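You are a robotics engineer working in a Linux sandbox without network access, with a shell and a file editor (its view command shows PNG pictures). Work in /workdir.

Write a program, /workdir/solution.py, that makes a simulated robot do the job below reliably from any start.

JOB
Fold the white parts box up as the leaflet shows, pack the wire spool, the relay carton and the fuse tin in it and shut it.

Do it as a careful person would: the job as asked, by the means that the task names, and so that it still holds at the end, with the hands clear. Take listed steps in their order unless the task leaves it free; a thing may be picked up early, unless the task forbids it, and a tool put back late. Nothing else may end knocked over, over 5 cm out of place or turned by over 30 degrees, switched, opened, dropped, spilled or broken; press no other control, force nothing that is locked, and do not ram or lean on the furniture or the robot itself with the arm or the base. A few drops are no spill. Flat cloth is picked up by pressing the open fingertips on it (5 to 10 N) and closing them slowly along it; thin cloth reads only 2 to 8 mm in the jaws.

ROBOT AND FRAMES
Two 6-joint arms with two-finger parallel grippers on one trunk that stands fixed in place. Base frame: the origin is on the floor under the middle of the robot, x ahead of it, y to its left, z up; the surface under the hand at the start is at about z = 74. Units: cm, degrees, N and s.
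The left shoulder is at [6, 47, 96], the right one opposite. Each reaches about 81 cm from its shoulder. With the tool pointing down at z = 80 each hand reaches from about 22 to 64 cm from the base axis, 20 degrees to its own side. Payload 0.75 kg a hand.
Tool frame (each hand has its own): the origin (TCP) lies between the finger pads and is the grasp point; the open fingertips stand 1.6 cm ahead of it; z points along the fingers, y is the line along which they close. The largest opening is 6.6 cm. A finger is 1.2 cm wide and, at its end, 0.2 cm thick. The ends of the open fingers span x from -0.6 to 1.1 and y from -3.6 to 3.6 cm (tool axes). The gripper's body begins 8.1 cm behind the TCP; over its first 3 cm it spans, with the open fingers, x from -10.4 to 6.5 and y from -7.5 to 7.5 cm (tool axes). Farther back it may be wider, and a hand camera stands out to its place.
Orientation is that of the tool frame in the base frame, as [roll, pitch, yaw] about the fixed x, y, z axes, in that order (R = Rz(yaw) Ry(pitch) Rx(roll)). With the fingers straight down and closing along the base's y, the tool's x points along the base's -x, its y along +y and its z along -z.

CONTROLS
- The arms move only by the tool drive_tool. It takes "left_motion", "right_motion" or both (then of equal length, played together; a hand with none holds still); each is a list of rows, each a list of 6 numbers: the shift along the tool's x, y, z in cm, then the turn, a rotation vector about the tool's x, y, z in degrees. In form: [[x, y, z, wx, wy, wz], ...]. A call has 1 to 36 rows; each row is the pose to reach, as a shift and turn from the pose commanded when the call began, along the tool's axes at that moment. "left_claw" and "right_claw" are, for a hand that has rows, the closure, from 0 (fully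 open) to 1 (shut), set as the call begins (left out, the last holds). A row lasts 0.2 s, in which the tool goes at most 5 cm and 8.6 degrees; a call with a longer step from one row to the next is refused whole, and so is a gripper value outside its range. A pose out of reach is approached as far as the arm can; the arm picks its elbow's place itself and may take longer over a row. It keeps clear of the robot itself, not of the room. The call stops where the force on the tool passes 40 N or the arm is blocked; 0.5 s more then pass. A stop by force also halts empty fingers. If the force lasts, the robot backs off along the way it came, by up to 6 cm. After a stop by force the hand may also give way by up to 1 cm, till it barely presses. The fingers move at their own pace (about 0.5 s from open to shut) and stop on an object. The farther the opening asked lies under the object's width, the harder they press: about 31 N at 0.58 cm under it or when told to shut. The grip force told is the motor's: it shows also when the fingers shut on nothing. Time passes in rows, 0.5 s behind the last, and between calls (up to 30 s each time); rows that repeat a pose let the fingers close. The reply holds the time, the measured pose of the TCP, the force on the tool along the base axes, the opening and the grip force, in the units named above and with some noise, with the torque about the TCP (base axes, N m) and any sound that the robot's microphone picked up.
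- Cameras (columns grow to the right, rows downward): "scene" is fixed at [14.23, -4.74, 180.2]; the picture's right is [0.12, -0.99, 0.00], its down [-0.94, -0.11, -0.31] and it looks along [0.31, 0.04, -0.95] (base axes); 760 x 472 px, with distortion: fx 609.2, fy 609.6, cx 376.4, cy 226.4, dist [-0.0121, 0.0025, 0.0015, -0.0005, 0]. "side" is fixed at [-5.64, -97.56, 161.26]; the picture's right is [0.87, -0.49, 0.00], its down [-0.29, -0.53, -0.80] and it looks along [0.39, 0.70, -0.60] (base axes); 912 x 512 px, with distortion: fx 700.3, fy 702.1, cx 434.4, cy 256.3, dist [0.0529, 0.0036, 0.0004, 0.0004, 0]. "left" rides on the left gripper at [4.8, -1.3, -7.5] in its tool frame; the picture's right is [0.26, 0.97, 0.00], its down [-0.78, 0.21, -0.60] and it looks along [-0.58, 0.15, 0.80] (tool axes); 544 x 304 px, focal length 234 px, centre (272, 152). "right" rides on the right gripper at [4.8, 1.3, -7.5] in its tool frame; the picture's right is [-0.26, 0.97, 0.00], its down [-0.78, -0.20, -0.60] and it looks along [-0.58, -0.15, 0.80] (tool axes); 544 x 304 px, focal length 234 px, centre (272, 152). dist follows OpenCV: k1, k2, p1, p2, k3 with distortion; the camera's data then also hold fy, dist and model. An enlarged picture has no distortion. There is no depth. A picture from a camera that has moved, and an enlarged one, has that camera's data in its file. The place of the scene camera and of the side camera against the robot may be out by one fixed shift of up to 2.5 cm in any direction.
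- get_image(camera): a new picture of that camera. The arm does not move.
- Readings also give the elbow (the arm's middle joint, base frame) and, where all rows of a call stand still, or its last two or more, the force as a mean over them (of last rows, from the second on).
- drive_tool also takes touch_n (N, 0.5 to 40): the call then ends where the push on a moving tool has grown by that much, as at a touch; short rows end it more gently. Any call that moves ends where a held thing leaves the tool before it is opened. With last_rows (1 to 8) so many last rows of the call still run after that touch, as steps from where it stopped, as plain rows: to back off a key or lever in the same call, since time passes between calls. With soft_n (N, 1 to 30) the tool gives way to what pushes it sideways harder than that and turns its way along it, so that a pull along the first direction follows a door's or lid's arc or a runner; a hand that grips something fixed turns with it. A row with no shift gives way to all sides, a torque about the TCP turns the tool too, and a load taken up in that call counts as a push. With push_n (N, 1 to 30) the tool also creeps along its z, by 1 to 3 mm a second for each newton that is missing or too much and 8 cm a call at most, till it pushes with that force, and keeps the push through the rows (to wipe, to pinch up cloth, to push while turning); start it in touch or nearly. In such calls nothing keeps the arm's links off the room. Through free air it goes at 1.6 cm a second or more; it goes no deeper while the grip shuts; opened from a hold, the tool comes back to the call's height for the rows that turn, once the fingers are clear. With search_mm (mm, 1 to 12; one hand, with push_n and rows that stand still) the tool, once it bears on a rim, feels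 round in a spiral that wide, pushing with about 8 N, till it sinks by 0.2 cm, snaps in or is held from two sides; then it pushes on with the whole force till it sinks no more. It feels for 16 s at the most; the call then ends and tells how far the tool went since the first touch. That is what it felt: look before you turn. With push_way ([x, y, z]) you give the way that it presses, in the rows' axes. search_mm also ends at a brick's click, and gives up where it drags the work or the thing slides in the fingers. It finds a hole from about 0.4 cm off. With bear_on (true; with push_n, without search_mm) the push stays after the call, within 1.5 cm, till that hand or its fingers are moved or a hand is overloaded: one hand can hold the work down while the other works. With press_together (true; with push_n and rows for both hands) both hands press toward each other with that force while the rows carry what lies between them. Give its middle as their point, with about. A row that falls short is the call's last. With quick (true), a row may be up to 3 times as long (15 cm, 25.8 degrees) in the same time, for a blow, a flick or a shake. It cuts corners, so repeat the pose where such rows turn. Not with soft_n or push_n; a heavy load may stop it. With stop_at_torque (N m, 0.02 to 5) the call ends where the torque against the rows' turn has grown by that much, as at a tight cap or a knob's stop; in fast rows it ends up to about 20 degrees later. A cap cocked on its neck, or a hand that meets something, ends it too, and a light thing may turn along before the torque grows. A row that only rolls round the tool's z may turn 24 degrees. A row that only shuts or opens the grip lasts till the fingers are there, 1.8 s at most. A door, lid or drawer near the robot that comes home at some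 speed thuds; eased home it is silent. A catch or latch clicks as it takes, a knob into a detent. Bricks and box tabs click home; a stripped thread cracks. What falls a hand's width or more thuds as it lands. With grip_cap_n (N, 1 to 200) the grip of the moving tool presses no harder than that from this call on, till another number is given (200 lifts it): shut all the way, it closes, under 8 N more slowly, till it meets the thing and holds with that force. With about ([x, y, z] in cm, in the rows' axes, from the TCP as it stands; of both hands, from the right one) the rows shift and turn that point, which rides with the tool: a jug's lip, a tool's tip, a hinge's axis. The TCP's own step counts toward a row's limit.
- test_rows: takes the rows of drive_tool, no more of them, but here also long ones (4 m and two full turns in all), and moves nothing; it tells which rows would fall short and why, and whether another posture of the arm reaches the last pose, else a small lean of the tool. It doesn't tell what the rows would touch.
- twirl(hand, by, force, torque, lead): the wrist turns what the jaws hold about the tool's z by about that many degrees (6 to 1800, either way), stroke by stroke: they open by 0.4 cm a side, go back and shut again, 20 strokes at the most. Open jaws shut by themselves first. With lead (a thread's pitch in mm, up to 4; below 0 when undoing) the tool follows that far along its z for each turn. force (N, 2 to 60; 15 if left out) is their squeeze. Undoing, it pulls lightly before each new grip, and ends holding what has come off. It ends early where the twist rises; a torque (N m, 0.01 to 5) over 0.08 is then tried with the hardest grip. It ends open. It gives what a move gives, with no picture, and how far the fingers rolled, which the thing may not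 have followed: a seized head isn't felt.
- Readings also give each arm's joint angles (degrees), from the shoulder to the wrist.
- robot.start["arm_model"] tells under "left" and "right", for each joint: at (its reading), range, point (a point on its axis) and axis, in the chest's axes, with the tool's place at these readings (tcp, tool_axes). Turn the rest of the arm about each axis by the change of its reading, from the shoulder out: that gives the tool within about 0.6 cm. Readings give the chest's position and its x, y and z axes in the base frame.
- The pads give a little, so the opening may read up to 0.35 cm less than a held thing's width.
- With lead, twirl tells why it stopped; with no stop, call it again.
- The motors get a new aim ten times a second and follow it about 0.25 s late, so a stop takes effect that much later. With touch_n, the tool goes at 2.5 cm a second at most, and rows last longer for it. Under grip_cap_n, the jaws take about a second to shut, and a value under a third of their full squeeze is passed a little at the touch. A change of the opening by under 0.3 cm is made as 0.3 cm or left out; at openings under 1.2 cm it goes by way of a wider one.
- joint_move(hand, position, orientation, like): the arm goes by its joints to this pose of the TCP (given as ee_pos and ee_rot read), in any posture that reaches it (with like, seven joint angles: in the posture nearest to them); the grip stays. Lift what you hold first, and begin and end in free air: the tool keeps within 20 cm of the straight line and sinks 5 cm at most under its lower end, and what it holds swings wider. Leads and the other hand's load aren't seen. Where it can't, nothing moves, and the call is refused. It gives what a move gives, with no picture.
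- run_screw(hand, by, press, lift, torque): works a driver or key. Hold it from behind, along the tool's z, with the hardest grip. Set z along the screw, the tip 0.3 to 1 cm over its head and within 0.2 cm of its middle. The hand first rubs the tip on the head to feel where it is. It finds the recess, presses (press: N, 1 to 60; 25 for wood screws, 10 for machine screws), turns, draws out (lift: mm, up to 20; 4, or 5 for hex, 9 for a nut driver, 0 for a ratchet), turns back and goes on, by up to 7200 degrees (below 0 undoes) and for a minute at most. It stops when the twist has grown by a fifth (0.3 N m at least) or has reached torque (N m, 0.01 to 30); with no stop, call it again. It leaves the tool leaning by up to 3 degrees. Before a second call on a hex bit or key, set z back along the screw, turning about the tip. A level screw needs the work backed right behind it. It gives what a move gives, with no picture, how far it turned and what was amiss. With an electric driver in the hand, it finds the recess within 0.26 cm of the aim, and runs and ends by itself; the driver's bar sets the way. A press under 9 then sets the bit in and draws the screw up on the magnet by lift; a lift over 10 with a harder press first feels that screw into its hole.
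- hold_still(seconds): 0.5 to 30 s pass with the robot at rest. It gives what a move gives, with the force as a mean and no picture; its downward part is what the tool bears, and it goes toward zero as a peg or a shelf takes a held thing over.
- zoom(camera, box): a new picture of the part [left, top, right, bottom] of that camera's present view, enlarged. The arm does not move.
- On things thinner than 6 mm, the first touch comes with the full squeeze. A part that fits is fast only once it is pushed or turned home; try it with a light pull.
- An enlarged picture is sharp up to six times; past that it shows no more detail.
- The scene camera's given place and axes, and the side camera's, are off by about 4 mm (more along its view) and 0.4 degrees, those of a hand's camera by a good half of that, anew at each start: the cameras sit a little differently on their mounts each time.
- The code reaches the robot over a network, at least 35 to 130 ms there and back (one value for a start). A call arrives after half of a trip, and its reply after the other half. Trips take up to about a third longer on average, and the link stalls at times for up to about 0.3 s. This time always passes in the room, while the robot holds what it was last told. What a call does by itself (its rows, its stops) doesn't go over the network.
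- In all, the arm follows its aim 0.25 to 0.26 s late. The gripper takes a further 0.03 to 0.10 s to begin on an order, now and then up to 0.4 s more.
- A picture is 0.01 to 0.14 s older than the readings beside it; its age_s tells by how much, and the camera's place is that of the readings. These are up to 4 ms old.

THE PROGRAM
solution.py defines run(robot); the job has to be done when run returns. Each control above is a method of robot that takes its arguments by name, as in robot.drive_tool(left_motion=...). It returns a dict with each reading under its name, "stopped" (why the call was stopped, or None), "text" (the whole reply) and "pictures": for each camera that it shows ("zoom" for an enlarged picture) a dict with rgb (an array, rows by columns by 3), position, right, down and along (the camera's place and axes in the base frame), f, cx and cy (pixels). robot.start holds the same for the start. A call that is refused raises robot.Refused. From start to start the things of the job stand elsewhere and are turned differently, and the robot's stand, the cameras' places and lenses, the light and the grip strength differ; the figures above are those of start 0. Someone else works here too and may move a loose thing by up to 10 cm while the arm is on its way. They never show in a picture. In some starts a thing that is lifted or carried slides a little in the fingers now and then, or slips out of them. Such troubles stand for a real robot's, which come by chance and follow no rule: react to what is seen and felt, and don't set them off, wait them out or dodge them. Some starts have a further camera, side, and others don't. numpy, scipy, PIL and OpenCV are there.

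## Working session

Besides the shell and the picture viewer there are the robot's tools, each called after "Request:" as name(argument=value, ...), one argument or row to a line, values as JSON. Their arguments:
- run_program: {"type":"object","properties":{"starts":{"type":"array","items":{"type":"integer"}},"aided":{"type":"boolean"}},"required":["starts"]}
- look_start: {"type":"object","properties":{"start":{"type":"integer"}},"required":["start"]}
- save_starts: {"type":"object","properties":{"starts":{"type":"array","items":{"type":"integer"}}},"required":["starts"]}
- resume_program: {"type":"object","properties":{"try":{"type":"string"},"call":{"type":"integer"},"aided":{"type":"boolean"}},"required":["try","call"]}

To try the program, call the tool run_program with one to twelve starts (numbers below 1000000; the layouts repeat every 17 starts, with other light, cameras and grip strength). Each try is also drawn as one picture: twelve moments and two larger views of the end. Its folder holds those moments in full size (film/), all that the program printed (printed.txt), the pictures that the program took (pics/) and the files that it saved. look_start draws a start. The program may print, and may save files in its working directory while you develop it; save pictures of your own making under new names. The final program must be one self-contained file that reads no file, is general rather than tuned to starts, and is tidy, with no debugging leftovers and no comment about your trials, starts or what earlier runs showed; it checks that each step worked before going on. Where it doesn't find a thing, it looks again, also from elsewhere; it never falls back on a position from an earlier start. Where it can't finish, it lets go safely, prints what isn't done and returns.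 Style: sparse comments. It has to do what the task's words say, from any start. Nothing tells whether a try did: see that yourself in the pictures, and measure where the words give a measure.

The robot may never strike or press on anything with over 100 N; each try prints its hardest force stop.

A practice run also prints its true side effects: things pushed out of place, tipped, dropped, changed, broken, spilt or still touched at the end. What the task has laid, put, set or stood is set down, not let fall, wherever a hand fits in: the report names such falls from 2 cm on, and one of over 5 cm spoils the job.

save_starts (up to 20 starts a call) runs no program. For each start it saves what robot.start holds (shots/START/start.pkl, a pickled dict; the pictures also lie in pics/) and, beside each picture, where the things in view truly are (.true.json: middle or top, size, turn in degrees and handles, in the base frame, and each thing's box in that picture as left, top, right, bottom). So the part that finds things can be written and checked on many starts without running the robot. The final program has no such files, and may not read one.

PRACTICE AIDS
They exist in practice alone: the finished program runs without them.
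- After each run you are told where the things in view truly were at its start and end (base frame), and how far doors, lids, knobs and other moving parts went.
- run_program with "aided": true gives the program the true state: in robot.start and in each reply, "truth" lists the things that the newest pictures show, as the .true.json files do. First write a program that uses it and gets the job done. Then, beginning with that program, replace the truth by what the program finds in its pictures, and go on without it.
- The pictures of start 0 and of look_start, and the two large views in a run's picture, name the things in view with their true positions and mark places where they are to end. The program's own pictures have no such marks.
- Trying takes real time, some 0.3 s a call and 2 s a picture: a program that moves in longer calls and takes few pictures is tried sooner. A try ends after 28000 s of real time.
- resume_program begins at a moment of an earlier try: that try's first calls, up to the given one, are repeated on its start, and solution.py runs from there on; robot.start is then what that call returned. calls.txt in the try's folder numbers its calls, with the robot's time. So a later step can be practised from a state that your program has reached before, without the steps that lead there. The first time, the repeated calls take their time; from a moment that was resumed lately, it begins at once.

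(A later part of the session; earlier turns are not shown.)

```bash
cd /workdir; export OMP_NUM_THREADS=1 OPENBLAS_NUM_THREADS=1; python3 dev/mock.py 2 3 | grep -v SURVEY; dev/final; cp solution.py /tmp/final_v2.py; cp -r src /tmp/src_v2; diff /tmp/final_v1.py solution.py
```

```text
2 calls 345 time 1013 {'leaflet:pack/carry/approach/come': -0.6, 'leaflet:pack/set_aside/carry/approach/come': -1.1, 'leaflet:pack/set_aside/carry': -3.4}
3 calls 354 time 1044 {}
unused: ['run']
write-only attrs: set()
1659 lines; longest 139 False
402,404c402,405
<         add(name, panel.points + face, panel.normals, panel.normals)
<         towards = eyes[name] - panel.points
<         strip = ((towards * panel.normals).sum(1) > 0.5 * norm(towards, axis=1)) & (apply(moves[name], panel.points)[:, 2] > 1.2)
---
>         towards, heights = eyes[name] - panel.points, apply(moves[name], panel.points)[:, 2]
>         foot = (panel.normals @ moves[name][2, :3] < -0.7) & (heights < 1)  # a wall is darker than the floor it stands on
>         add(name, panel.points + face, panel.normals, panel.normals * np.where(foot, -1, 1)[:, None])
>         strip = ((towards * panel.normals).sum(1) > 0.5 * norm(towards, axis=1)) & (heights > 1.2)
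879c880
<     def hold(self, arm, x, y, lean=30.0, z=CARD, force=15, gap=JAWS):
---
>     def hold(self, arm, x, y, z=CARD, lean=30.0, force=15, gap=JAWS):
938a940,941
>     wings_doubtful = False  # the lid stuck where its wings enter the tray
> 
1001a1005
>             self.go(arm, [standing(roll, span - roll * 0.012, 10)] * 2)
1032c1036
<         self.come(arm, held(0), 9, 4.0)
---
>         self.come(arm, held(0), 9, 4.4)
1034c1038
<         first = self.angles[name]
---
>         first = max(self.angles[name], -14)  # the wrist turns no farther; the jaws gather an ear that splays more
1094c1098,1099
<             M = self.world(hand([6.0, y, 5.65], [-0.25, -0.45, -1], -X))
---
>             M = max((self.world(hand([6.0, y, 5.65], [-0.25, -lean, -1], -X)) for lean in (0.45, 0.55, 0.65)),
>                     key=lambda M: min(rear.room([shift(0, 0, 3.5) @ M, M]), 2))
1137c1142,1167
<         self.look(arm, "back wall", "lid", "flap")
---
>         self.look(arm, "back wall", "lid")
> 
>     def lead_flap(self, goal, seconds, last):
>         """Takes the flap, brings back wall, lid and flap to the goal's angles for a while and lets go at the last ones."""
>         arm, names = self.rear, ("back wall", "lid", "flap")
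>         first = np.array([self.angles[name] for name in names], float)
>         if first[0] > 12:  # a raised flap may be seen edge on, so its angle is doubtful
>             first[2] = np.clip(first[2], 8, 50)
> 
>         def held(angles, back=0):
>             wall, lid, flap = np.cumsum(angles)
>             return self.across(*([7.66, 0.15] + 5.3 * ray(wall) + 14.3 * ray(lid) + (3.0 + back) * ray(flap)), flap - 90)
> 
>         def way(a, b):
>             return [held(angles) for angles in np.linspace(a, b, 14)]
> 
>         self.come(arm, held(first, 5), 20, 5.4)
>         self.go(arm, [held(first, 5), held(first)], step=1.5)
>         self.pinch(arm, "flap", 20)
>         self.go(arm, way(first, goal))
>         self.wait(seconds)
>         self.feel(arm, "flap")
>         self.go(arm, way(goal, last))
>         self.go(arm, [arm.goal] * 3 + [held(last, 6)], opening=4)
>         self.angles.update(zip(names, last))
>         self.look(arm, "back wall", "flap")
1165c1195
<         self.angles.update({("wing", x): 0.58 * goal, "flap": -2})
---
>         self.angles["wing", x] = 0.58 * goal
1168,1188d1197
<     def fold_flap(self, goal=112):
<         """Takes the flap and lays the lid back while turning the flap up."""
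<         self.look(None, "flap")
<         arm, wall, lid = self.rear, self.angles["back wall"], self.angles["lid"]
<         slope = wall + lid + self.angles["flap"]
< 
<         def held(wall, lid, slope, back=0):
<             point = [7.66, 0.15] + 5.3 * ray(wall) + 14.3 * ray(wall + lid) + (3.0 + back) * ray(slope)
<             return self.across(*point, slope - 90)
< 
<         self.come(arm, held(wall, lid, slope, 5), 20, 5)
<         self.go(arm, [held(wall, lid, slope, 5), held(wall, lid, slope)], step=1.5)
<         self.pinch(arm, "flap", 20)
<         self.go(arm, [held(wall * (1 - t), lid * (1 - t), slope + (goal - slope) * t) for t in ramp(0, 1, 0.06)])
<         self.wait(10)
<         self.feel(arm, "flap")
<         self.go(arm, [held(0, 0, a) for a in ramp(goal, 75, 6)])
<         self.go(arm, [arm.goal] * 2 + [held(0, 0, 75, 6)], opening=4)
<         self.angles.update({"back wall": 0, "lid": 0, "flap": 0.58 * goal})
<         self.look(arm, "back wall", "flap")
< 
1210,1226d1218
<     def lift_lid(self):
<         """Lifts the lid by its flap, so that it stays off the table."""
<         arm, flap = self.rear, self.angles["flap"] + 4
< 
<         def held(wall):
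<             return self.across(*([7.66, 0.15] + 19.6 * ray(wall) + 3.0 * ray(wall + flap)), wall + flap - 90)
< 
<         self.come(arm, held(0), 9, 4)
<         self.go(arm, [held(0) @ shift(0, 0, -4), held(0)], step=1.5)
<         self.pinch(arm, "flap", 20)
<         self.go(arm, [held(a) for a in ramp(0, 56, 4)])
<         self.wait(8)
<         self.go(arm, [held(a) for a in ramp(56, 20, 4)])
<         self.go(arm, [arm.goal] * 3 + [arm.goal @ shift(0, 0, -5)], opening=4)
<         self.angles["back wall"] = 16
<         self.look(arm, "back wall", "lid", "flap")
< 
1253a1246
>         self.wings_doubtful = True
1255a1249
>         self.wings_doubtful = False
1274a1269
> RIM = (0, -6.95, 5.65)  # the top of the front wall
1466c1461
<         self.hold(self.front, 0, -6.95, lean, z=5.65, force=18, gap=3)
---
>         self.hold(self.front, *RIM, lean=lean, force=18, gap=3)
1473c1468
<             self.raise_panel(self.front, name, (8.65 * x, -5), X * x, 5.35, -x, goal=154, least_lean=4)
---
>             self.raise_panel(self.front, name, (8.65 * x, -5), X * x, 5.35, -x, goal=154 if x < 0 else 151, least_lean=4)
1491c1486
<             self.bring(40.5, 4, 3, self.drag)
---
>             self.bring(40.5, 4, 2, self.drag)
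1505a1501
>             self.angles.update({"back wall": 0, "lid": 0})
1509a1506,1513
>     def flap_straight(self):
>         """Takes the flap out of the way of the fingers that fold the wings."""
>         self.steady()
>         wall, lid = self.angles["back wall"], self.angles["lid"]
>         self.lead_flap((62 - lid, lid, -24), 3, (wall, lid, 0))
>         if self.angles["flap"] > 25:
>             raise Failed("the flap is not straight")
> 
1517c1521
<         self.fold_flap()
---
>         self.lead_flap((0, 0, 112), 10, (0, 0, 68))
1553a1558,1562
>         if self.wings_doubtful:
>             self.angles.update({("wing", x): 85 for x in (-1, 1)})
>             for _, step in self.lid_steps():
>                 self.attempt(step)
>             self.wings_doubtful = False
1560c1569,1570
<             self.lift_lid()
---
>             flap = self.angles["flap"]
>             self.lead_flap((56, 0, flap), 8, (18, 0, flap))  # so that the lid stays off the table
1569a1580,1583
>     def lid_steps(self):
>         return ([("wings in", self.flap_straight)] + [("wings in", partial(self.wing_in, x)) for x in (-1, 1)] +
>                 [("flap in", self.flap_in)] + [("wings creased", partial(self.wing_past_upright, x)) for x in (-1, 1)])
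> 
1576,1578c1590
<                 [("back wall up", self.back_wall_up)] +
<                 [("wings in", partial(self.wing_in, x)) for x in (-1, 1)] + [("flap in", self.flap_in)] +
<                 [("wings creased", partial(self.wing_past_upright, x)) for x in (-1, 1)] +
---
>                 [("back wall up", self.back_wall_up)] + self.lid_steps() +
1582,1583c1594,1595
<     def withdraw(self):
<         """Lets go and takes both hands away, the one that holds the box last."""
---
>     def withdraw(self, arms):
>         """Lets go and takes the hands away, the one that holds the box last."""
1585c1597
<         for arm in sorted(self.rig.arms, key=lambda arm: arm.load.any()):
---
>         for arm in sorted(arms, key=lambda arm: arm.load.any()):
1623a1636
>         """Repeats a step that fails; every other time, a hand that keeps the tray from tipping stays on it."""
1628c1641,1642
<                 self.withdraw()
---
>                 steadying = left % 2 and norm(self.front.tip()[:3, 3] - apply(self.box, RIM)) < 1.2
>                 self.withdraw([self.rear] if steadying else self.rig.arms)
```

Request:
run_program(
  starts=[90,91,92,93,94,95,96,97,98,99,100,101],
)

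```text
start 90: the program ran to its end; ended at 1206 s after 510 calls; force stops 0; side effects: none; picture: runs/070_start90/film.png
truly, at the start (base frame, cm): white parts box middle [43.4, 15.7, 74.1], turned -157.0 degrees; wire spool middle [50.7, 42.8, 74.9], turned 169.0 degrees; white parts box inside top [43.4, 15.5, 74.3], turned -157.0 degrees; relay carton middle [50.8, -29.6, 74.9], turned 57.0 degrees; fuse tin middle [65.4, -20.6, 74.8], turned -118.0 degrees; white parts box right lid wing middle [42.0, -7.2, 74.1], turned to 0.0 degrees (shut 90.0, open 0.0); white parts box right back ear middle [37.0, 1.8, 74.1], turned to 0.0 degrees (shut 90.0, open 0.0); white parts box right front ear middle [29.0, 20.6, 74.1], turned to -0.0 degrees (shut 90.0, open 0.0); white parts box right side middle [33.0, 11.2, 74.1], turned to -0.0 degrees (shut 90.0, open 0.0); white parts box lid middle [51.3, -2.8, 74.1], turned to 0.0 degrees (shut 90.0, open 0.0); white parts box front wall middle [39.3, 25.2, 74.1], turned to -0.0 degrees (shut 90.0, open 0.0); white parts box wall top middle [38.1, 27.9, 74.1], turned to -0.0 degrees (shut 90.0, open 0.0); white parts box lid flap middle [55.0, -11.4, 74.1], turned to 0.0 degrees (shut 90.0, open 0.0); white parts box back wall middle [47.4, 6.2, 74.1], turned to -0.0 degrees (shut 90.0, open 0.0); white parts box inner wall middle [37.0, 30.6, 74.1], turned to -0.0 degrees (shut 90.0, open 0.0); white parts box left front ear middle [49.7, 29.5, 74.1], turned to -0.0 degrees (shut 90.0, open 0.0)
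truly, at the end (base frame, cm): white parts box middle [36.9, -1.8, 74.1], turned -180.0 degrees; wire spool middle [36.8, -5.3, 75.2], turned 159.0 degrees; white parts box inside top [36.9, -2.0, 74.3], turned -180.0 degrees; relay carton middle [39.8, 0.4, 75.2], turned -90.0 degrees; fuse tin middle [33.4, 0.4, 75.1], turned 91.0 degrees
truly, parts that move: white parts box right lid wing turns from 90 (shut) to 0 (open) degrees: 0 at the start, 0 to 167.2 on the way, 100.1 at the end; white parts box right back ear turns from 90 (shut) to 0 (open) degrees: 0 at the start, -27.9 to 148.7 on the way, 89.5 at the end; white parts box right front ear turns from 90 (shut) to 0 (open) degrees: -0 at the start, -27.9 to 147.7 on the way, 89.6 at the end; white parts box right side turns from 90 (shut) to 0 (open) degrees: -0 at the start, -0 to 146.9 on the way, 89.5 at the end; white parts box lid turns from 90 (shut) to 0 (open) degrees: 0 at the start, -2.4 to 93.7 on the way, 93.7 at the end; white parts box front wall turns from 90 (shut) to 0 (open) degrees: -0 at the start, -0.3 to 90.6 on the way, 89.5 at the end; white parts box wall top turns from 90 (shut) to 0 (open) degrees: -0 at the start, -0.7 to 90.8 on the way, 88.3 at the end; white parts box lid flap turns from 90 (shut) to 0 (open) degrees: 0 at the start, -28.9 to 112.1 on the way, 86.1 at the end
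The box is folded, packed and shut.

start 91: the program ran to its end; ended at 1210 s after 517 calls; force stops 0; side effects: none; picture: runs/070_start91/film.png
truly, at the start (base frame, cm): white parts box middle [41.3, 2.3, 74.1], turned -164.0 degrees; wire spool middle [48.2, 32.7, 74.9], turned 70.0 degrees; white parts box inside top [41.4, 2.2, 74.3], turned -164.0 degrees; relay carton middle [33.4, -30.1, 74.9], turned -161.0 degrees; fuse tin middle [32.7, -38.5, 74.8], turned -175.0 degrees; white parts box front wall middle [38.5, 12.3, 74.1], turned to -0.0 degrees (shut 90.0, open 0.0); white parts box wall top middle [37.7, 15.1, 74.1], turned to -0.0 degrees (shut 90.0, open 0.0); white parts box inner wall middle [36.9, 18.0, 74.1], turned to -0.0 degrees (shut 90.0, open 0.0); white parts box right lid wing middle [37.0, -20.1, 74.1], turned to 0.0 degrees (shut 90.0, open 0.0); white parts box lid flap middle [49.3, -26.0, 74.1], turned to 0.0 degrees (shut 90.0, open 0.0); white parts box left front ear middle [49.4, 15.3, 74.1], turned to -0.0 degrees (shut 90.0, open 0.0); white parts box lid middle [46.8, -17.0, 74.1], turned to 0.0 degrees (shut 90.0, open 0.0); white parts box right front ear middle [27.6, 9.1, 74.1], turned to -0.0 degrees (shut 90.0, open 0.0); white parts box left side middle [52.2, 5.4, 74.1], turned to -0.0 degrees (shut 90.0, open 0.0); white parts box right side middle [30.4, -0.7, 74.1], turned to -0.0 degrees (shut 90.0, open 0.0); white parts box right back ear middle [33.2, -10.6, 74.1], turned to 0.0 degrees (shut 90.0, open 0.0)
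truly, at the end (base frame, cm): white parts box middle [37.5, -3.0, 74.1], turned -179.0 degrees; wire spool middle [37.1, -6.3, 75.2], turned 82.0 degrees; relay carton middle [40.2, -0.8, 75.2], turned 92.0 degrees; fuse tin middle [33.9, -0.7, 75.1], turned 92.0 degrees
truly, parts that move: white parts box front wall turns from 90 (shut) to 0 (open) degrees: -0 at the start, -0.2 to 90.6 on the way, 89.5 at the end; white parts box wall top turns from 90 (shut) to 0 (open) degrees: -0 at the start, -0 to 89.7 on the way, 86.2 at the end; white parts box inner wall turns from 90 (shut) to 0 (open) degrees: -0 at the start, -0 to 123.6 on the way, 93 at the end; white parts box right lid wing turns from 90 (shut) to 0 (open) degrees: 0 at the start, -0.2 to 164.9 on the way, 98.2 at the end; white parts box lid flap turns from 90 (shut) to 0 (open) degrees: 0 at the start, -30.2 to 112.1 on the way, 87.4 at the end; white parts box left front ear turns from 90 (shut) to 0 (open) degrees: -0 at the start, -19.1 to 148.4 on the way, 89.6 at the end; white parts box lid turns from 90 (shut) to 0 (open) degrees: 0 at the start, -3.7 to 92.3 on the way, 92.3 at the end; white parts box right front ear turns from 90 (shut) to 0 (open) degrees: -0 at the start, -29.8 to 147.7 on the way, 89.6 at the end
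Trying again: the relay carton was not grasped well.
The box is folded, packed and shut.

start 92: the program ran to its end; ended at 1122 s after 463 calls; force stops 0; side effects: none; picture: runs/070_start92/film.png
truly, at the start (base frame, cm): white parts box middle [46.0, -1.4, 74.1], turned 172.0 degrees; wire spool middle [38.2, 43.4, 74.9], turned 162.0 degrees; white parts box inside top [45.9, -1.6, 74.3], turned 172.0 degrees; relay carton middle [58.8, -34.5, 74.9], turned 71.0 degrees; fuse tin middle [65.6, -20.0, 74.8], turned 46.0 degrees; white parts box right lid wing middle [32.9, -20.2, 74.1], turned to 0.0 degrees (shut 90.0, open 0.0); white parts box lid middle [43.1, -21.4, 74.1], turned to 0.0 degrees (shut 90.0, open 0.0); white parts box right back ear middle [33.3, -10.0, 74.1], turned to 0.0 degrees (shut 90.0, open 0.0); white parts box back wall middle [44.5, -11.7, 74.1], turned to -0.0 degrees (shut 90.0, open 0.0); white parts box lid flap middle [41.8, -30.6, 74.1], turned to 0.0 degrees (shut 90.0, open 0.0); white parts box right front ear middle [36.2, 10.3, 74.1], turned to -0.0 degrees (shut 90.0, open 0.0); white parts box left lid wing middle [53.2, -23.1, 74.1], turned to 0.0 degrees (shut 90.0, open 0.0); white parts box right side middle [34.8, 0.2, 74.1], turned to -0.0 degrees (shut 90.0, open 0.0); white parts box wall top middle [47.9, 11.7, 74.1], turned to -0.0 degrees (shut 90.0, open 0.0); white parts box inner wall middle [48.3, 14.7, 74.1], turned to -0.0 degrees (shut 90.0, open 0.0); white parts box front wall middle [47.4, 8.8, 74.1], turned to -0.0 degrees (shut 90.0, open 0.0)
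truly, at the end (base frame, cm): white parts box middle [38.2, -2.1, 74.1], turned -178.0 degrees; wire spool middle [38.1, -5.4, 75.2], turned 174.0 degrees; white parts box inside top [38.2, -2.3, 74.3], turned -178.0 degrees; relay carton middle [40.8, 0.4, 75.2], turned 93.0 degrees; fuse tin middle [34.8, 0.0, 75.1], turned 93.0 degrees
truly, parts that move: white parts box right lid wing turns from 90 (shut) to 0 (open) degrees: 0 at the start, -0.1 to 168 on the way, 100.5 at the end; white parts box lid turns from 90 (shut) to 0 (open) degrees: 0 at the start, -4.1 to 93.3 on the way, 93.3 at the end; white parts box right back ear turns from 90 (shut) to 0 (open) degrees: 0 at the start, -22.3 to 151.6 on the way, 89.7 at the end; white parts box back wall turns from 90 (shut) to 0 (open) degrees: -0 at the start, -1.3 to 90.5 on the way, 87.8 at the end; white parts box lid flap turns from 90 (shut) to 0 (open) degrees: 0 at the start, -29.9 to 111.5 on the way, 86.5 at the end; white parts box right front ear turns from 90 (shut) to 0 (open) degrees: -0 at the start, -22.3 to 147.9 on the way, 89.6 at the end; white parts box left lid wing turns from 90 (shut) to 0 (open) degrees: 0 at the start, -0.3 to 171.4 on the way, 102.4 at the end; white parts box right side turns from 90 (shut) to 0 (open) degrees: -0 at the start, -0 to 144.3 on the way, 89.5 at the end
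The box is folded, packed and shut.

start 93: the program ran to its end; ended at 1144 s after 499 calls; force stops 0; side effects: none; picture: runs/070_start93/film.png
truly, at the start (base frame, cm): white parts box middle [38.9, 2.6, 74.1], turned -152.0 degrees; wire spool middle [32.5, 34.1, 74.9], turned 35.0 degrees; white parts box inside top [39.0, 2.4, 74.3], turned -152.0 degrees; relay carton middle [34.8, -32.6, 74.9], turned -77.0 degrees; fuse tin middle [46.2, -38.2, 74.8], turned -31.0 degrees; white parts box right lid wing middle [39.6, -20.3, 74.1], turned to 0.0 degrees (shut 90.0, open 0.0); white parts box front wall middle [34.0, 11.7, 74.1], turned to -0.0 degrees (shut 90.0, open 0.0); white parts box wall top middle [32.6, 14.3, 74.1], turned to -0.0 degrees (shut 90.0, open 0.0); white parts box lid flap middle [52.8, -23.4, 74.1], turned to 0.0 degrees (shut 90.0, open 0.0); white parts box inner wall middle [31.2, 16.9, 74.1], turned to -0.0 degrees (shut 90.0, open 0.0); white parts box right front ear middle [24.1, 6.3, 74.1], turned to -0.0 degrees (shut 90.0, open 0.0); white parts box lid middle [48.4, -15.1, 74.1], turned to 0.0 degrees (shut 90.0, open 0.0); white parts box right side middle [28.9, -2.8, 74.1], turned to -0.0 degrees (shut 90.0, open 0.0); white parts box left front ear middle [44.0, 17.0, 74.1], turned to -0.0 degrees (shut 90.0, open 0.0); white parts box left side middle [48.9, 7.9, 74.1], turned to -0.0 degrees (shut 90.0, open 0.0); white parts box right back ear middle [33.8, -11.8, 74.1], turned to 0.0 degrees (shut 90.0, open 0.0)
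truly, at the end (base frame, cm): white parts box middle [37.3, -2.2, 74.1], turned -179.0 degrees; wire spool middle [37.1, -5.6, 75.2], turned 41.0 degrees; white parts box inside top [37.3, -2.3, 74.3], turned -179.0 degrees; relay carton middle [40.1, 0.3, 75.2], turned 92.0 degrees; fuse tin middle [33.6, -0.4, 75.1], turned -89.0 degrees
truly, parts that move: white parts box right lid wing turns from 90 (shut) to 0 (open) degrees: 0 at the start, 0 to 166.4 on the way, 99.6 at the end; white parts box front wall turns from 90 (shut) to 0 (open) degrees: -0 at the start, -0.3 to 90.6 on the way, 89.5 at the end; white parts box wall top turns from 90 (shut) to 0 (open) degrees: -0 at the start, -0 to 89.1 on the way, 85.7 at the end; white parts box lid flap turns from 90 (shut) to 0 (open) degrees: 0 at the start, -28.3 to 111.4 on the way, 86.3 at the end; white parts box inner wall turns from 90 (shut) to 0 (open) degrees: -0 at the start, -0 to 125.1 on the way, 93.5 at the end; white parts box right front ear turns from 90 (shut) to 0 (open) degrees: -0 at the start, -25.8 to 147.6 on the way, 89.6 at the end; white parts box lid turns from 90 (shut) to 0 (open) degrees: 0 at the start, -2.9 to 93.6 on the way, 93.6 at the end; white parts box right side turns from 90 (shut) to 0 (open) degrees: -0 at the start, -0 to 145.5 on the way, 89.5 at the end
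The box is folded, packed and shut.

start 94: the program ran to its end; ended at 1178 s after 503 calls; force stops 0; side effects: none; picture: runs/070_start94/film.png
truly, at the start (base frame, cm): white parts box middle [44.6, 11.5, 74.1], turned 165.0 degrees; wire spool middle [34.0, 36.5, 74.9], turned -87.0 degrees; white parts box inside top [44.5, 11.3, 74.3], turned 165.0 degrees; relay carton middle [38.7, -32.1, 74.9], turned 45.0 degrees; fuse tin middle [52.6, -30.0, 74.8], turned 52.0 degrees; white parts box lid flap middle [36.9, -17.0, 74.1], turned to 0.0 degrees (shut 90.0, open 0.0); white parts box lid middle [39.4, -7.9, 74.1], turned to 0.0 degrees (shut 90.0, open 0.0); white parts box right lid wing middle [29.4, -5.6, 74.1], turned to 0.0 degrees (shut 90.0, open 0.0); white parts box back wall middle [41.9, 1.5, 74.1], turned to -0.0 degrees (shut 90.0, open 0.0); white parts box left lid wing middle [49.1, -10.9, 74.1], turned to 0.0 degrees (shut 90.0, open 0.0); white parts box right back ear middle [31.0, 4.5, 74.1], turned to 0.0 degrees (shut 90.0, open 0.0); white parts box right side middle [33.6, 14.4, 74.1], turned to -0.0 degrees (shut 90.0, open 0.0); white parts box right front ear middle [36.3, 24.3, 74.1], turned to -0.0 degrees (shut 90.0, open 0.0); white parts box left back ear middle [52.8, -1.3, 74.1], turned to 0.0 degrees (shut 90.0, open 0.0); white parts box front wall middle [47.3, 21.5, 74.1], turned to -0.0 degrees (shut 90.0, open 0.0); white parts box wall top middle [48.0, 24.4, 74.1], turned to -0.0 degrees (shut 90.0, open 0.0)
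truly, at the end (base frame, cm): white parts box middle [37.6, -2.4, 74.1], turned -178.0 degrees; wire spool middle [37.4, -5.8, 75.2], turned -91.0 degrees; white parts box inside top [37.6, -2.6, 74.3], turned -178.0 degrees; relay carton middle [40.7, -0.4, 75.2], turned 93.0 degrees; fuse tin middle [34.0, -0.1, 75.1], turned 93.0 degrees
truly, parts that move: white parts box lid flap turns from 90 (shut) to 0 (open) degrees: 0 at the start, -30.2 to 111.4 on the way, 85.7 at the end; white parts box lid turns from 90 (shut) to 0 (open) degrees: 0 at the start, -1.9 to 94.1 on the way, 94.1 at the end; white parts box right lid wing turns from 90 (shut) to 0 (open) degrees: 0 at the start, -0.3 to 165.4 on the way, 98.6 at the end; white parts box back wall turns from 90 (shut) to 0 (open) degrees: -0 at the start, -0.6 to 90.5 on the way, 87.8 at the end; white parts box left lid wing turns from 90 (shut) to 0 (open) degrees: 0 at the start, -0.2 to 168.2 on the way, 100 at the end; white parts box right back ear turns from 90 (shut) to 0 (open) degrees: 0 at the start, -27.9 to 150.3 on the way, 89.6 at the end; white parts box right side turns from 90 (shut) to 0 (open) degrees: -0 at the start, -0 to 146.7 on the way, 89.6 at the end; white parts box right front ear turns from 90 (shut) to 0 (open) degrees: -0 at the start, -27.9 to 148.2 on the way, 89.6 at the end
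The box is folded, packed and shut.

start 95: the program ran to its end; ended at 1138 s after 498 calls; force stops 0; side effects: none; picture: runs/070_start95/film.png
truly, at the start (base frame, cm): white parts box middle [44.1, 5.5, 74.1], turned 142.0 degrees; wire spool middle [44.9, 34.0, 74.9], turned 123.0 degrees; white parts box inside top [44.0, 5.3, 74.3], turned 142.0 degrees; relay carton middle [36.0, -32.2, 74.9], turned -89.0 degrees; fuse tin middle [52.8, -27.8, 74.8], turned -84.0 degrees; white parts box right side middle [35.2, 12.4, 74.1], turned to -0.0 degrees (shut 90.0, open 0.0); white parts box right back ear middle [28.9, 4.3, 74.1], turned to 0.0 degrees (shut 90.0, open 0.0); white parts box right front ear middle [41.5, 20.5, 74.1], turned to -0.0 degrees (shut 90.0, open 0.0); white parts box back wall middle [37.8, -2.7, 74.1], turned to -0.0 degrees (shut 90.0, open 0.0); white parts box left lid wing middle [39.6, -17.0, 74.1], turned to 0.0 degrees (shut 90.0, open 0.0); white parts box front wall middle [50.5, 13.6, 74.1], turned to -0.0 degrees (shut 90.0, open 0.0); white parts box lid flap middle [26.0, -17.8, 74.1], turned to 0.0 degrees (shut 90.0, open 0.0); white parts box right lid wing middle [23.5, -4.4, 74.1], turned to 0.0 degrees (shut 90.0, open 0.0); white parts box lid middle [31.7, -10.4, 74.1], turned to 0.0 degrees (shut 90.0, open 0.0); white parts box wall top middle [52.3, 16.0, 74.1], turned to -0.0 degrees (shut 90.0, open 0.0); white parts box inner wall middle [54.1, 18.3, 74.1], turned to -0.0 degrees (shut 90.0, open 0.0)
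truly, at the end (base frame, cm): white parts box middle [37.1, -3.1, 74.1], turned -178.0 degrees; wire spool middle [37.1, -6.4, 75.2], turned 116.0 degrees; white parts box inside top [37.1, -3.3, 74.3], turned -178.0 degrees; relay carton middle [39.8, -1.0, 75.2], turned 92.0 degrees; fuse tin middle [33.2, -0.5, 75.1], turned -88.0 degrees; white parts box right back ear middle [31.6, -10.7, 76.8], turned to 89.5 degrees (shut 90.0, open 0.0)
truly, parts that move: white parts box right side turns from 90 (shut) to 0 (open) degrees: -0 at the start, -0 to 145 on the way, 89.5 at the end; white parts box right back ear turns from 90 (shut) to 0 (open) degrees: 0 at the start, -24.2 to 150.2 on the way, 89.5 at the end; white parts box right front ear turns from 90 (shut) to 0 (open) degrees: -0 at the start, -24.2 to 148 on the way, 89.6 at the end; white parts box back wall turns from 90 (shut) to 0 (open) degrees: -0 at the start, -1.2 to 90.5 on the way, 87.8 at the end; white parts box left lid wing turns from 90 (shut) to 0 (open) degrees: 0 at the start, -0.2 to 171.5 on the way, 102.4 at the end; white parts box front wall turns from 90 (shut) to 0 (open) degrees: -0 at the start, -0.3 to 90.6 on the way, 89.5 at the end; white parts box lid flap turns from 90 (shut) to 0 (open) degrees: 0 at the start, -30.2 to 111.4 on the way, 86.3 at the end; white parts box right lid wing turns from 90 (shut) to 0 (open) degrees: 0 at the start, 0 to 168.4 on the way, 100.7 at the end
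The box is folded, packed and shut.

start 96: the program ran to its end; ended at 1154 s after 484 calls; force stops 0; side effects: none; picture: runs/070_start96/film.png
truly, at the start (base frame, cm): white parts box middle [38.0, 6.2, 74.1], turned -156.0 degrees; wire spool middle [51.5, 46.2, 74.9], turned 62.0 degrees; white parts box inside top [38.1, 6.0, 74.3], turned -156.0 degrees; relay carton middle [51.2, -39.6, 74.9], turned 133.0 degrees; fuse tin middle [60.4, -32.9, 74.8], turned 64.0 degrees; white parts box front wall middle [33.8, 15.6, 74.1], turned to -0.0 degrees (shut 90.0, open 0.0); white parts box left front ear middle [44.2, 20.1, 74.1], turned to -0.0 degrees (shut 90.0, open 0.0); white parts box wall top middle [32.6, 18.3, 74.1], turned to -0.0 degrees (shut 90.0, open 0.0); white parts box left side middle [48.4, 10.7, 74.1], turned to -0.0 degrees (shut 90.0, open 0.0); white parts box inner wall middle [31.4, 21.0, 74.1], turned to -0.0 degrees (shut 90.0, open 0.0); white parts box right front ear middle [23.5, 11.0, 74.1], turned to -0.0 degrees (shut 90.0, open 0.0); white parts box right side middle [27.7, 1.6, 74.1], turned to -0.0 degrees (shut 90.0, open 0.0); white parts box back wall middle [42.2, -3.3, 74.1], turned to -0.0 degrees (shut 90.0, open 0.0); white parts box left back ear middle [52.5, 1.4, 74.1], turned to 0.0 degrees (shut 90.0, open 0.0); white parts box right back ear middle [31.8, -7.8, 74.1], turned to 0.0 degrees (shut 90.0, open 0.0); white parts box right lid wing middle [36.9, -16.7, 74.1], turned to 0.0 degrees (shut 90.0, open 0.0)
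truly, at the end (base frame, cm): white parts box middle [36.9, -3.0, 74.1], turned 180.0 degrees; wire spool middle [36.7, -6.3, 75.2], turned 102.0 degrees; white parts box inside top [36.9, -3.2, 74.3], turned 180.0 degrees; relay carton middle [39.7, -1.1, 75.2], turned 90.0 degrees; fuse tin middle [33.2, -0.6, 75.1], turned 90.0 degrees
truly, parts that move: white parts box front wall turns from 90 (shut) to 0 (open) degrees: -0 at the start, -0.3 to 90.6 on the way, 89.5 at the end; white parts box left front ear turns from 90 (shut) to 0 (open) degrees: -0 at the start, -14.3 to 148.6 on the way, 89.6 at the end; white parts box wall top turns from 90 (shut) to 0 (open) degrees: -0 at the start, -1.1 to 86.9 on the way, 84.5 at the end; white parts box left side turns from 90 (shut) to 0 (open) degrees: -0 at the start, -0 to 141.5 on the way, 89.5 at the end; white parts box inner wall turns from 90 (shut) to 0 (open) degrees: -0 at the start, -0 to 124.4 on the way, 94.7 at the end; white parts box right front ear turns from 90 (shut) to 0 (open) degrees: -0 at the start, -25.2 to 147.6 on the way, 89.6 at the end; white parts box right side turns from 90 (shut) to 0 (open) degrees: -0 at the start, -0 to 145.3 on the way, 89.5 at the end; white parts box back wall turns from 90 (shut) to 0 (open) degrees: -0 at the start, -1.2 to 90.5 on the way, 88.5 at the end
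The box is folded, packed and shut.

start 97: the program ran to its end; ended at 1213 s after 529 calls; force stops 0; side effects: none; picture: runs/070_start97/film.png
truly, at the start (base frame, cm): white parts box middle [39.7, -2.2, 74.1], turned -13.0 degrees; wire spool middle [35.5, 46.5, 74.9], turned -85.0 degrees; white parts box inside top [39.8, -2.0, 74.3], turned -13.0 degrees; relay carton middle [48.9, -31.9, 74.9], turned 145.0 degrees; fuse tin middle [38.4, -30.1, 74.8], turned -8.0 degrees; white parts box left back ear middle [31.0, 10.3, 74.1], turned to 0.0 degrees (shut 90.0, open 0.0); white parts box back wall middle [42.0, 7.9, 74.1], turned to -0.0 degrees (shut 90.0, open 0.0); white parts box left side middle [28.7, 0.3, 74.1], turned to -0.0 degrees (shut 90.0, open 0.0); white parts box left lid wing middle [34.3, 20.0, 74.1], turned to 0.0 degrees (shut 90.0, open 0.0); white parts box inner wall middle [36.1, -18.1, 74.1], turned to -0.0 degrees (shut 90.0, open 0.0); white parts box lid middle [44.2, 17.4, 74.1], turned to 0.0 degrees (shut 90.0, open 0.0); white parts box wall top middle [36.8, -15.2, 74.1], turned to -0.0 degrees (shut 90.0, open 0.0); white parts box front wall middle [37.4, -12.3, 74.1], turned to -0.0 degrees (shut 90.0, open 0.0); white parts box right front ear middle [48.5, -14.7, 74.1], turned to -0.0 degrees (shut 90.0, open 0.0); white parts box left front ear middle [26.4, -9.7, 74.1], turned to -0.0 degrees (shut 90.0, open 0.0); white parts box right back ear middle [53.0, 5.3, 74.1], turned to 0.0 degrees (shut 90.0, open 0.0)
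truly, at the end (base frame, cm): white parts box middle [38.1, 3.0, 74.1], turned -1.0 degrees; wire spool middle [37.7, 0.2, 75.2], turned -83.0 degrees; white parts box inside top [38.1, 3.2, 74.3], turned -1.0 degrees; relay carton middle [41.3, 5.6, 75.2], turned 89.0 degrees; fuse tin middle [34.6, 6.0, 75.1], turned 88.0 degrees
truly, parts that move: white parts box left back ear turns from 90 (shut) to 0 (open) degrees: 0 at the start, -26.4 to 150.8 on the way, 89.5 at the end; white parts box back wall turns from 90 (shut) to 0 (open) degrees: -0 at the start, -1.1 to 90.5 on the way, 87.7 at the end; white parts box left side turns from 90 (shut) to 0 (open) degrees: -0 at the start, -0 to 145.8 on the way, 90 at the end; white parts box left lid wing turns from 90 (shut) to 0 (open) degrees: 0 at the start, 0 to 168.1 on the way, 100.4 at the end; white parts box inner wall turns from 90 (shut) to 0 (open) degrees: -0 at the start, -0 to 124.2 on the way, 92.5 at the end; white parts box lid turns from 90 (shut) to 0 (open) degrees: 0 at the start, -2.3 to 93.4 on the way, 93.4 at the end; white parts box wall top turns from 90 (shut) to 0 (open) degrees: -0 at the start, -1.1 to 88.8 on the way, 86.7 at the end; white parts box front wall turns from 90 (shut) to 0 (open) degrees: -0 at the start, -0.3 to 90.6 on the way, 89.5 at the end
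Trying again: the move was stopped: stopped in row 9 (right hand): the held thing left the tool; the commanded pose is now the measured one.
The box is folded, packed and shut.

start 98: the program ran to its end; ended at 1209 s after 509 calls; force stops 0; side effects: none; picture: runs/070_start98/film.png
truly, at the start (base frame, cm): white parts box middle [47.3, 9.4, 74.1], turned 171.0 degrees; wire spool middle [34.9, 31.3, 74.9], turned 156.0 degrees; white parts box inside top [47.3, 9.2, 74.3], turned 171.0 degrees; relay carton middle [43.9, -31.9, 74.9], turned 57.0 degrees; fuse tin middle [29.6, -38.1, 74.8], turned -82.0 degrees; white parts box lid flap middle [42.7, -19.7, 74.1], turned to 0.0 degrees (shut 90.0, open 0.0); white parts box right lid wing middle [34.0, -9.2, 74.1], turned to 0.0 degrees (shut 90.0, open 0.0); white parts box lid middle [44.1, -10.5, 74.1], turned to 0.0 degrees (shut 90.0, open 0.0); white parts box right front ear middle [37.7, 21.3, 74.1], turned to -0.0 degrees (shut 90.0, open 0.0); white parts box right side middle [36.1, 11.2, 74.1], turned to -0.0 degrees (shut 90.0, open 0.0); white parts box left lid wing middle [54.2, -12.4, 74.1], turned to 0.0 degrees (shut 90.0, open 0.0); white parts box front wall middle [48.9, 19.6, 74.1], turned to -0.0 degrees (shut 90.0, open 0.0); white parts box wall top middle [49.4, 22.5, 74.1], turned to -0.0 degrees (shut 90.0, open 0.0); white parts box right back ear middle [34.5, 1.0, 74.1], turned to 0.0 degrees (shut 90.0, open 0.0); white parts box back wall middle [45.7, -0.8, 74.1], turned to -0.0 degrees (shut 90.0, open 0.0); white parts box inner wall middle [49.9, 25.5, 74.1], turned to -0.0 degrees (shut 90.0, open 0.0)
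truly, at the end (base frame, cm): white parts box middle [37.2, -2.5, 74.1], turned -176.0 degrees; wire spool middle [37.2, -6.0, 75.2], turned 130.0 degrees; white parts box inside top [37.2, -2.6, 74.3], turned -176.0 degrees; relay carton middle [40.1, -0.1, 75.2], turned -87.0 degrees; fuse tin middle [33.9, -0.6, 75.1], turned 93.0 degrees
truly, parts that move: white parts box lid flap turns from 90 (shut) to 0 (open) degrees: 0 at the start, -29.4 to 112.1 on the way, 86.9 at the end; white parts box right lid wing turns from 90 (shut) to 0 (open) degrees: 0 at the start, 0 to 164.7 on the way, 98.5 at the end; white parts box lid turns from 90 (shut) to 0 (open) degrees: 0 at the start, -3.6 to 92.9 on the way, 92.9 at the end; white parts box right front ear turns from 90 (shut) to 0 (open) degrees: -0 at the start, -27.9 to 148.1 on the way, 89.6 at the end; white parts box right side turns from 90 (shut) to 0 (open) degrees: -0 at the start, -0 to 146.6 on the way, 89.6 at the end; white parts box left lid wing turns from 90 (shut) to 0 (open) degrees: 0 at the start, -0.4 to 167.7 on the way, 99.9 at the end; white parts box front wall turns from 90 (shut) to 0 (open) degrees: -0 at the start, -0.3 to 90.5 on the way, 89.5 at the end; white parts box wall top turns from 90 (shut) to 0 (open) degrees: -0 at the start, -0 to 88.1 on the way, 85.5 at the end
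The box is folded, packed and shut.

start 99: the program ran to its end; ended at 1206 s after 504 calls; force stops 0; side effects: none; picture: runs/070_start99/film.png
truly, at the start (base frame, cm): white parts box middle [40.0, 11.0, 74.1], turned -176.0 degrees; wire spool middle [47.2, 37.9, 74.9], turned -88.0 degrees; white parts box inside top [40.0, 10.8, 74.3], turned -176.0 degrees; relay carton middle [46.0, -36.6, 74.9], turned 177.0 degrees; fuse tin middle [34.1, -28.3, 74.8], turned -16.0 degrees; white parts box right lid wing middle [31.2, -10.1, 74.1], turned to 0.0 degrees (shut 90.0, open 0.0); white parts box right side middle [28.7, 10.3, 74.1], turned to -0.0 degrees (shut 90.0, open 0.0); white parts box lid flap middle [41.9, -18.4, 74.1], turned to 0.0 degrees (shut 90.0, open 0.0); white parts box lid middle [41.3, -9.1, 74.1], turned to 0.0 degrees (shut 90.0, open 0.0); white parts box right front ear middle [28.1, 20.5, 74.1], turned to -0.0 degrees (shut 90.0, open 0.0); white parts box front wall middle [39.4, 21.3, 74.1], turned to -0.0 degrees (shut 90.0, open 0.0); white parts box right back ear middle [29.4, 0.0, 74.1], turned to 0.0 degrees (shut 90.0, open 0.0); white parts box back wall middle [40.7, 0.7, 74.1], turned to -0.0 degrees (shut 90.0, open 0.0); white parts box wall top middle [39.2, 24.3, 74.1], turned to -0.0 degrees (shut 90.0, open 0.0); white parts box inner wall middle [39.0, 27.2, 74.1], turned to -0.0 degrees (shut 90.0, open 0.0); white parts box left side middle [51.3, 11.7, 74.1], turned to -0.0 degrees (shut 90.0, open 0.0)
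truly, at the end (base frame, cm): white parts box middle [37.2, -2.8, 74.1], turned 180.0 degrees; wire spool middle [36.8, -6.0, 75.2], turned -94.0 degrees; white parts box inside top [37.2, -2.9, 74.3], turned 180.0 degrees; relay carton middle [40.2, -0.7, 75.2], turned -91.0 degrees; fuse tin middle [33.7, -0.3, 75.1], turned 89.0 degrees
truly, parts that move: white parts box right lid wing turns from 90 (shut) to 0 (open) degrees: 0 at the start, -0.1 to 163.3 on the way, 97.3 at the end; white parts box right side turns from 90 (shut) to 0 (open) degrees: -0 at the start, -0 to 145.9 on the way, 89.4 at the end; white parts box lid flap turns from 90 (shut) to 0 (open) degrees: 0 at the start, -28.6 to 111 on the way, 86.5 at the end; white parts box lid turns from 90 (shut) to 0 (open) degrees: 0 at the start, -1.6 to 93.3 on the way, 93.3 at the end; white parts box right front ear turns from 90 (shut) to 0 (open) degrees: -0 at the start, -26.9 to 147.6 on the way, 89.6 at the end; white parts box front wall turns from 90 (shut) to 0 (open) degrees: -0 at the start, -0.3 to 90.6 on the way, 89.5 at the end; white parts box right back ear turns from 90 (shut) to 0 (open) degrees: 0 at the start, -26.9 to 152.6 on the way, 89.6 at the end; white parts box back wall turns from 90 (shut) to 0 (open) degrees: -0 at the start, -1.1 to 90.5 on the way, 87.7 at the end
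The box is folded, packed and shut.

start 100: the program ran to its end; ended at 1158 s after 499 calls; force stops 0; side effects: none; picture: runs/070_start100/film.png
truly, at the start (base frame, cm): white parts box middle [33.2, 4.6, 74.1], turned -153.0 degrees; wire spool middle [34.4, 33.5, 74.9], turned 31.0 degrees; white parts box inside top [33.2, 4.5, 74.3], turned -153.0 degrees; relay carton middle [35.0, -34.3, 74.9], turned -81.0 degrees; fuse tin middle [52.2, -35.6, 74.8], turned -78.0 degrees; white parts box front wall middle [28.5, 13.8, 74.1], turned to -0.0 degrees (shut 90.0, open 0.0); white parts box left side middle [43.2, 9.8, 74.1], turned to -0.0 degrees (shut 90.0, open 0.0); white parts box right lid wing middle [33.4, -18.2, 74.1], turned to 0.0 degrees (shut 90.0, open 0.0); white parts box wall top middle [27.1, 16.5, 74.1], turned to -0.0 degrees (shut 90.0, open 0.0); white parts box left front ear middle [38.6, 18.9, 74.1], turned to -0.0 degrees (shut 90.0, open 0.0); white parts box back wall middle [37.9, -4.5, 74.1], turned to -0.0 degrees (shut 90.0, open 0.0); white parts box inner wall middle [25.8, 19.1, 74.1], turned to -0.0 degrees (shut 90.0, open 0.0); white parts box lid flap middle [46.6, -21.6, 74.1], turned to 0.0 degrees (shut 90.0, open 0.0); white parts box lid middle [42.3, -13.3, 74.1], turned to 0.0 degrees (shut 90.0, open 0.0); white parts box right side middle [23.1, -0.5, 74.1], turned to -0.0 degrees (shut 90.0, open 0.0); white parts box left back ear middle [47.9, 0.7, 74.1], turned to 0.0 degrees (shut 90.0, open 0.0)
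truly, at the end (base frame, cm): white parts box middle [37.7, -3.2, 74.1], turned -179.0 degrees; wire spool middle [37.7, -6.4, 75.2], turned 23.0 degrees; white parts box inside top [37.7, -3.4, 74.3], turned -179.0 degrees; relay carton middle [40.6, -0.6, 75.2], turned -88.0 degrees; fuse tin middle [34.2, -0.7, 75.1], turned 91.0 degrees
truly, parts that move: white parts box front wall turns from 90 (shut) to 0 (open) degrees: -0 at the start, -0.3 to 90.6 on the way, 89.5 at the end; white parts box left side turns from 90 (shut) to 0 (open) degrees: -0 at the start, -0 to 142.5 on the way, 89.2 at the end; white parts box right lid wing turns from 90 (shut) to 0 (open) degrees: 0 at the start, 0 to 165.6 on the way, 98.6 at the end; white parts box wall top turns from 90 (shut) to 0 (open) degrees: -0 at the start, -0 to 87.9 on the way, 86.1 at the end; white parts box left front ear turns from 90 (shut) to 0 (open) degrees: -0 at the start, -17.3 to 149.4 on the way, 89.6 at the end; white parts box back wall turns from 90 (shut) to 0 (open) degrees: -0 at the start, -1.1 to 90.5 on the way, 87.7 at the end; white parts box inner wall turns from 90 (shut) to 0 (open) degrees: -0 at the start, -0 to 125.2 on the way, 93.1 at the end; white parts box lid flap turns from 90 (shut) to 0 (open) degrees: 0 at the start, -31.1 to 111.2 on the way, 86.1 at the end
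The box is folded, packed and shut.

start 101: the program ran to its end; ended at 1215 s after 492 calls; force stops 0; side effects: none; picture: runs/070_start101/film.png
truly, at the start (base frame, cm): white parts box middle [41.3, -0.9, 74.1], turned -10.0 degrees; wire spool middle [45.8, 45.9, 74.9], turned 29.0 degrees; white parts box inside top [41.3, -0.8, 74.3], turned -10.0 degrees; relay carton middle [28.3, -32.8, 74.9], turned -157.0 degrees; fuse tin middle [44.1, -28.8, 74.8], turned 63.0 degrees; white parts box left back ear middle [31.9, 11.1, 74.1], turned to 0.0 degrees (shut 90.0, open 0.0); white parts box left lid wing middle [34.7, 21.0, 74.1], turned to 0.0 degrees (shut 90.0, open 0.0); white parts box back wall middle [43.0, 9.3, 74.1], turned to -0.0 degrees (shut 90.0, open 0.0); white parts box lid middle [44.7, 18.9, 74.1], turned to 0.0 degrees (shut 90.0, open 0.0); white parts box left side middle [30.1, 1.0, 74.1], turned to -0.0 degrees (shut 90.0, open 0.0); white parts box left front ear middle [28.4, -9.1, 74.1], turned to -0.0 degrees (shut 90.0, open 0.0); white parts box lid flap middle [46.3, 28.1, 74.1], turned to 0.0 degrees (shut 90.0, open 0.0); white parts box wall top middle [39.0, -14.0, 74.1], turned to -0.0 degrees (shut 90.0, open 0.0); white parts box right lid wing middle [54.8, 17.5, 74.1], turned to 0.0 degrees (shut 90.0, open 0.0); white parts box front wall middle [39.5, -11.1, 74.1], turned to -0.0 degrees (shut 90.0, open 0.0); white parts box inner wall middle [38.5, -16.9, 74.1], turned to -0.0 degrees (shut 90.0, open 0.0)
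truly, at the end (base frame, cm): white parts box middle [37.6, 2.0, 74.1], turned -1.0 degrees; wire spool middle [37.3, -0.5, 75.2], turned 82.0 degrees; white parts box inside top [37.6, 2.2, 74.3], turned -1.0 degrees; relay carton middle [40.9, 4.7, 75.2], turned -92.0 degrees; fuse tin middle [34.0, 5.6, 75.1], turned 89.0 degrees
truly, parts that move: white parts box left back ear turns from 90 (shut) to 0 (open) degrees: 0 at the start, -25.7 to 152.7 on the way, 89.5 at the end; white parts box left lid wing turns from 90 (shut) to 0 (open) degrees: 0 at the start, -0.3 to 167.5 on the way, 100.3 at the end; white parts box back wall turns from 90 (shut) to 0 (open) degrees: -0 at the start, -1 to 90.5 on the way, 87.8 at the end; white parts box lid turns from 90 (shut) to 0 (open) degrees: 0 at the start, -2 to 93 on the way, 93 at the end; white parts box left side turns from 90 (shut) to 0 (open) degrees: -0 at the start, -0 to 145.5 on the way, 89.4 at the end; white parts box left front ear turns from 90 (shut) to 0 (open) degrees: -0 at the start, -25.7 to 147.8 on the way, 89.6 at the end; white parts box lid flap turns from 90 (shut) to 0 (open) degrees: 0 at the start, -27.6 to 111.4 on the way, 86.8 at the end; white parts box wall top turns from 90 (shut) to 0 (open) degrees: -0 at the start, -0.9 to 88.3 on the way, 87.8 at the end
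The box is folded, packed and shut.
```

```bash
cd /workdir && cmp solution.py /tmp/final_v2.py && echo same && dev/ends 070; ls v/m.png; wc -l solution.py
```

```text
same
v/m.png
1659 solution.py
```

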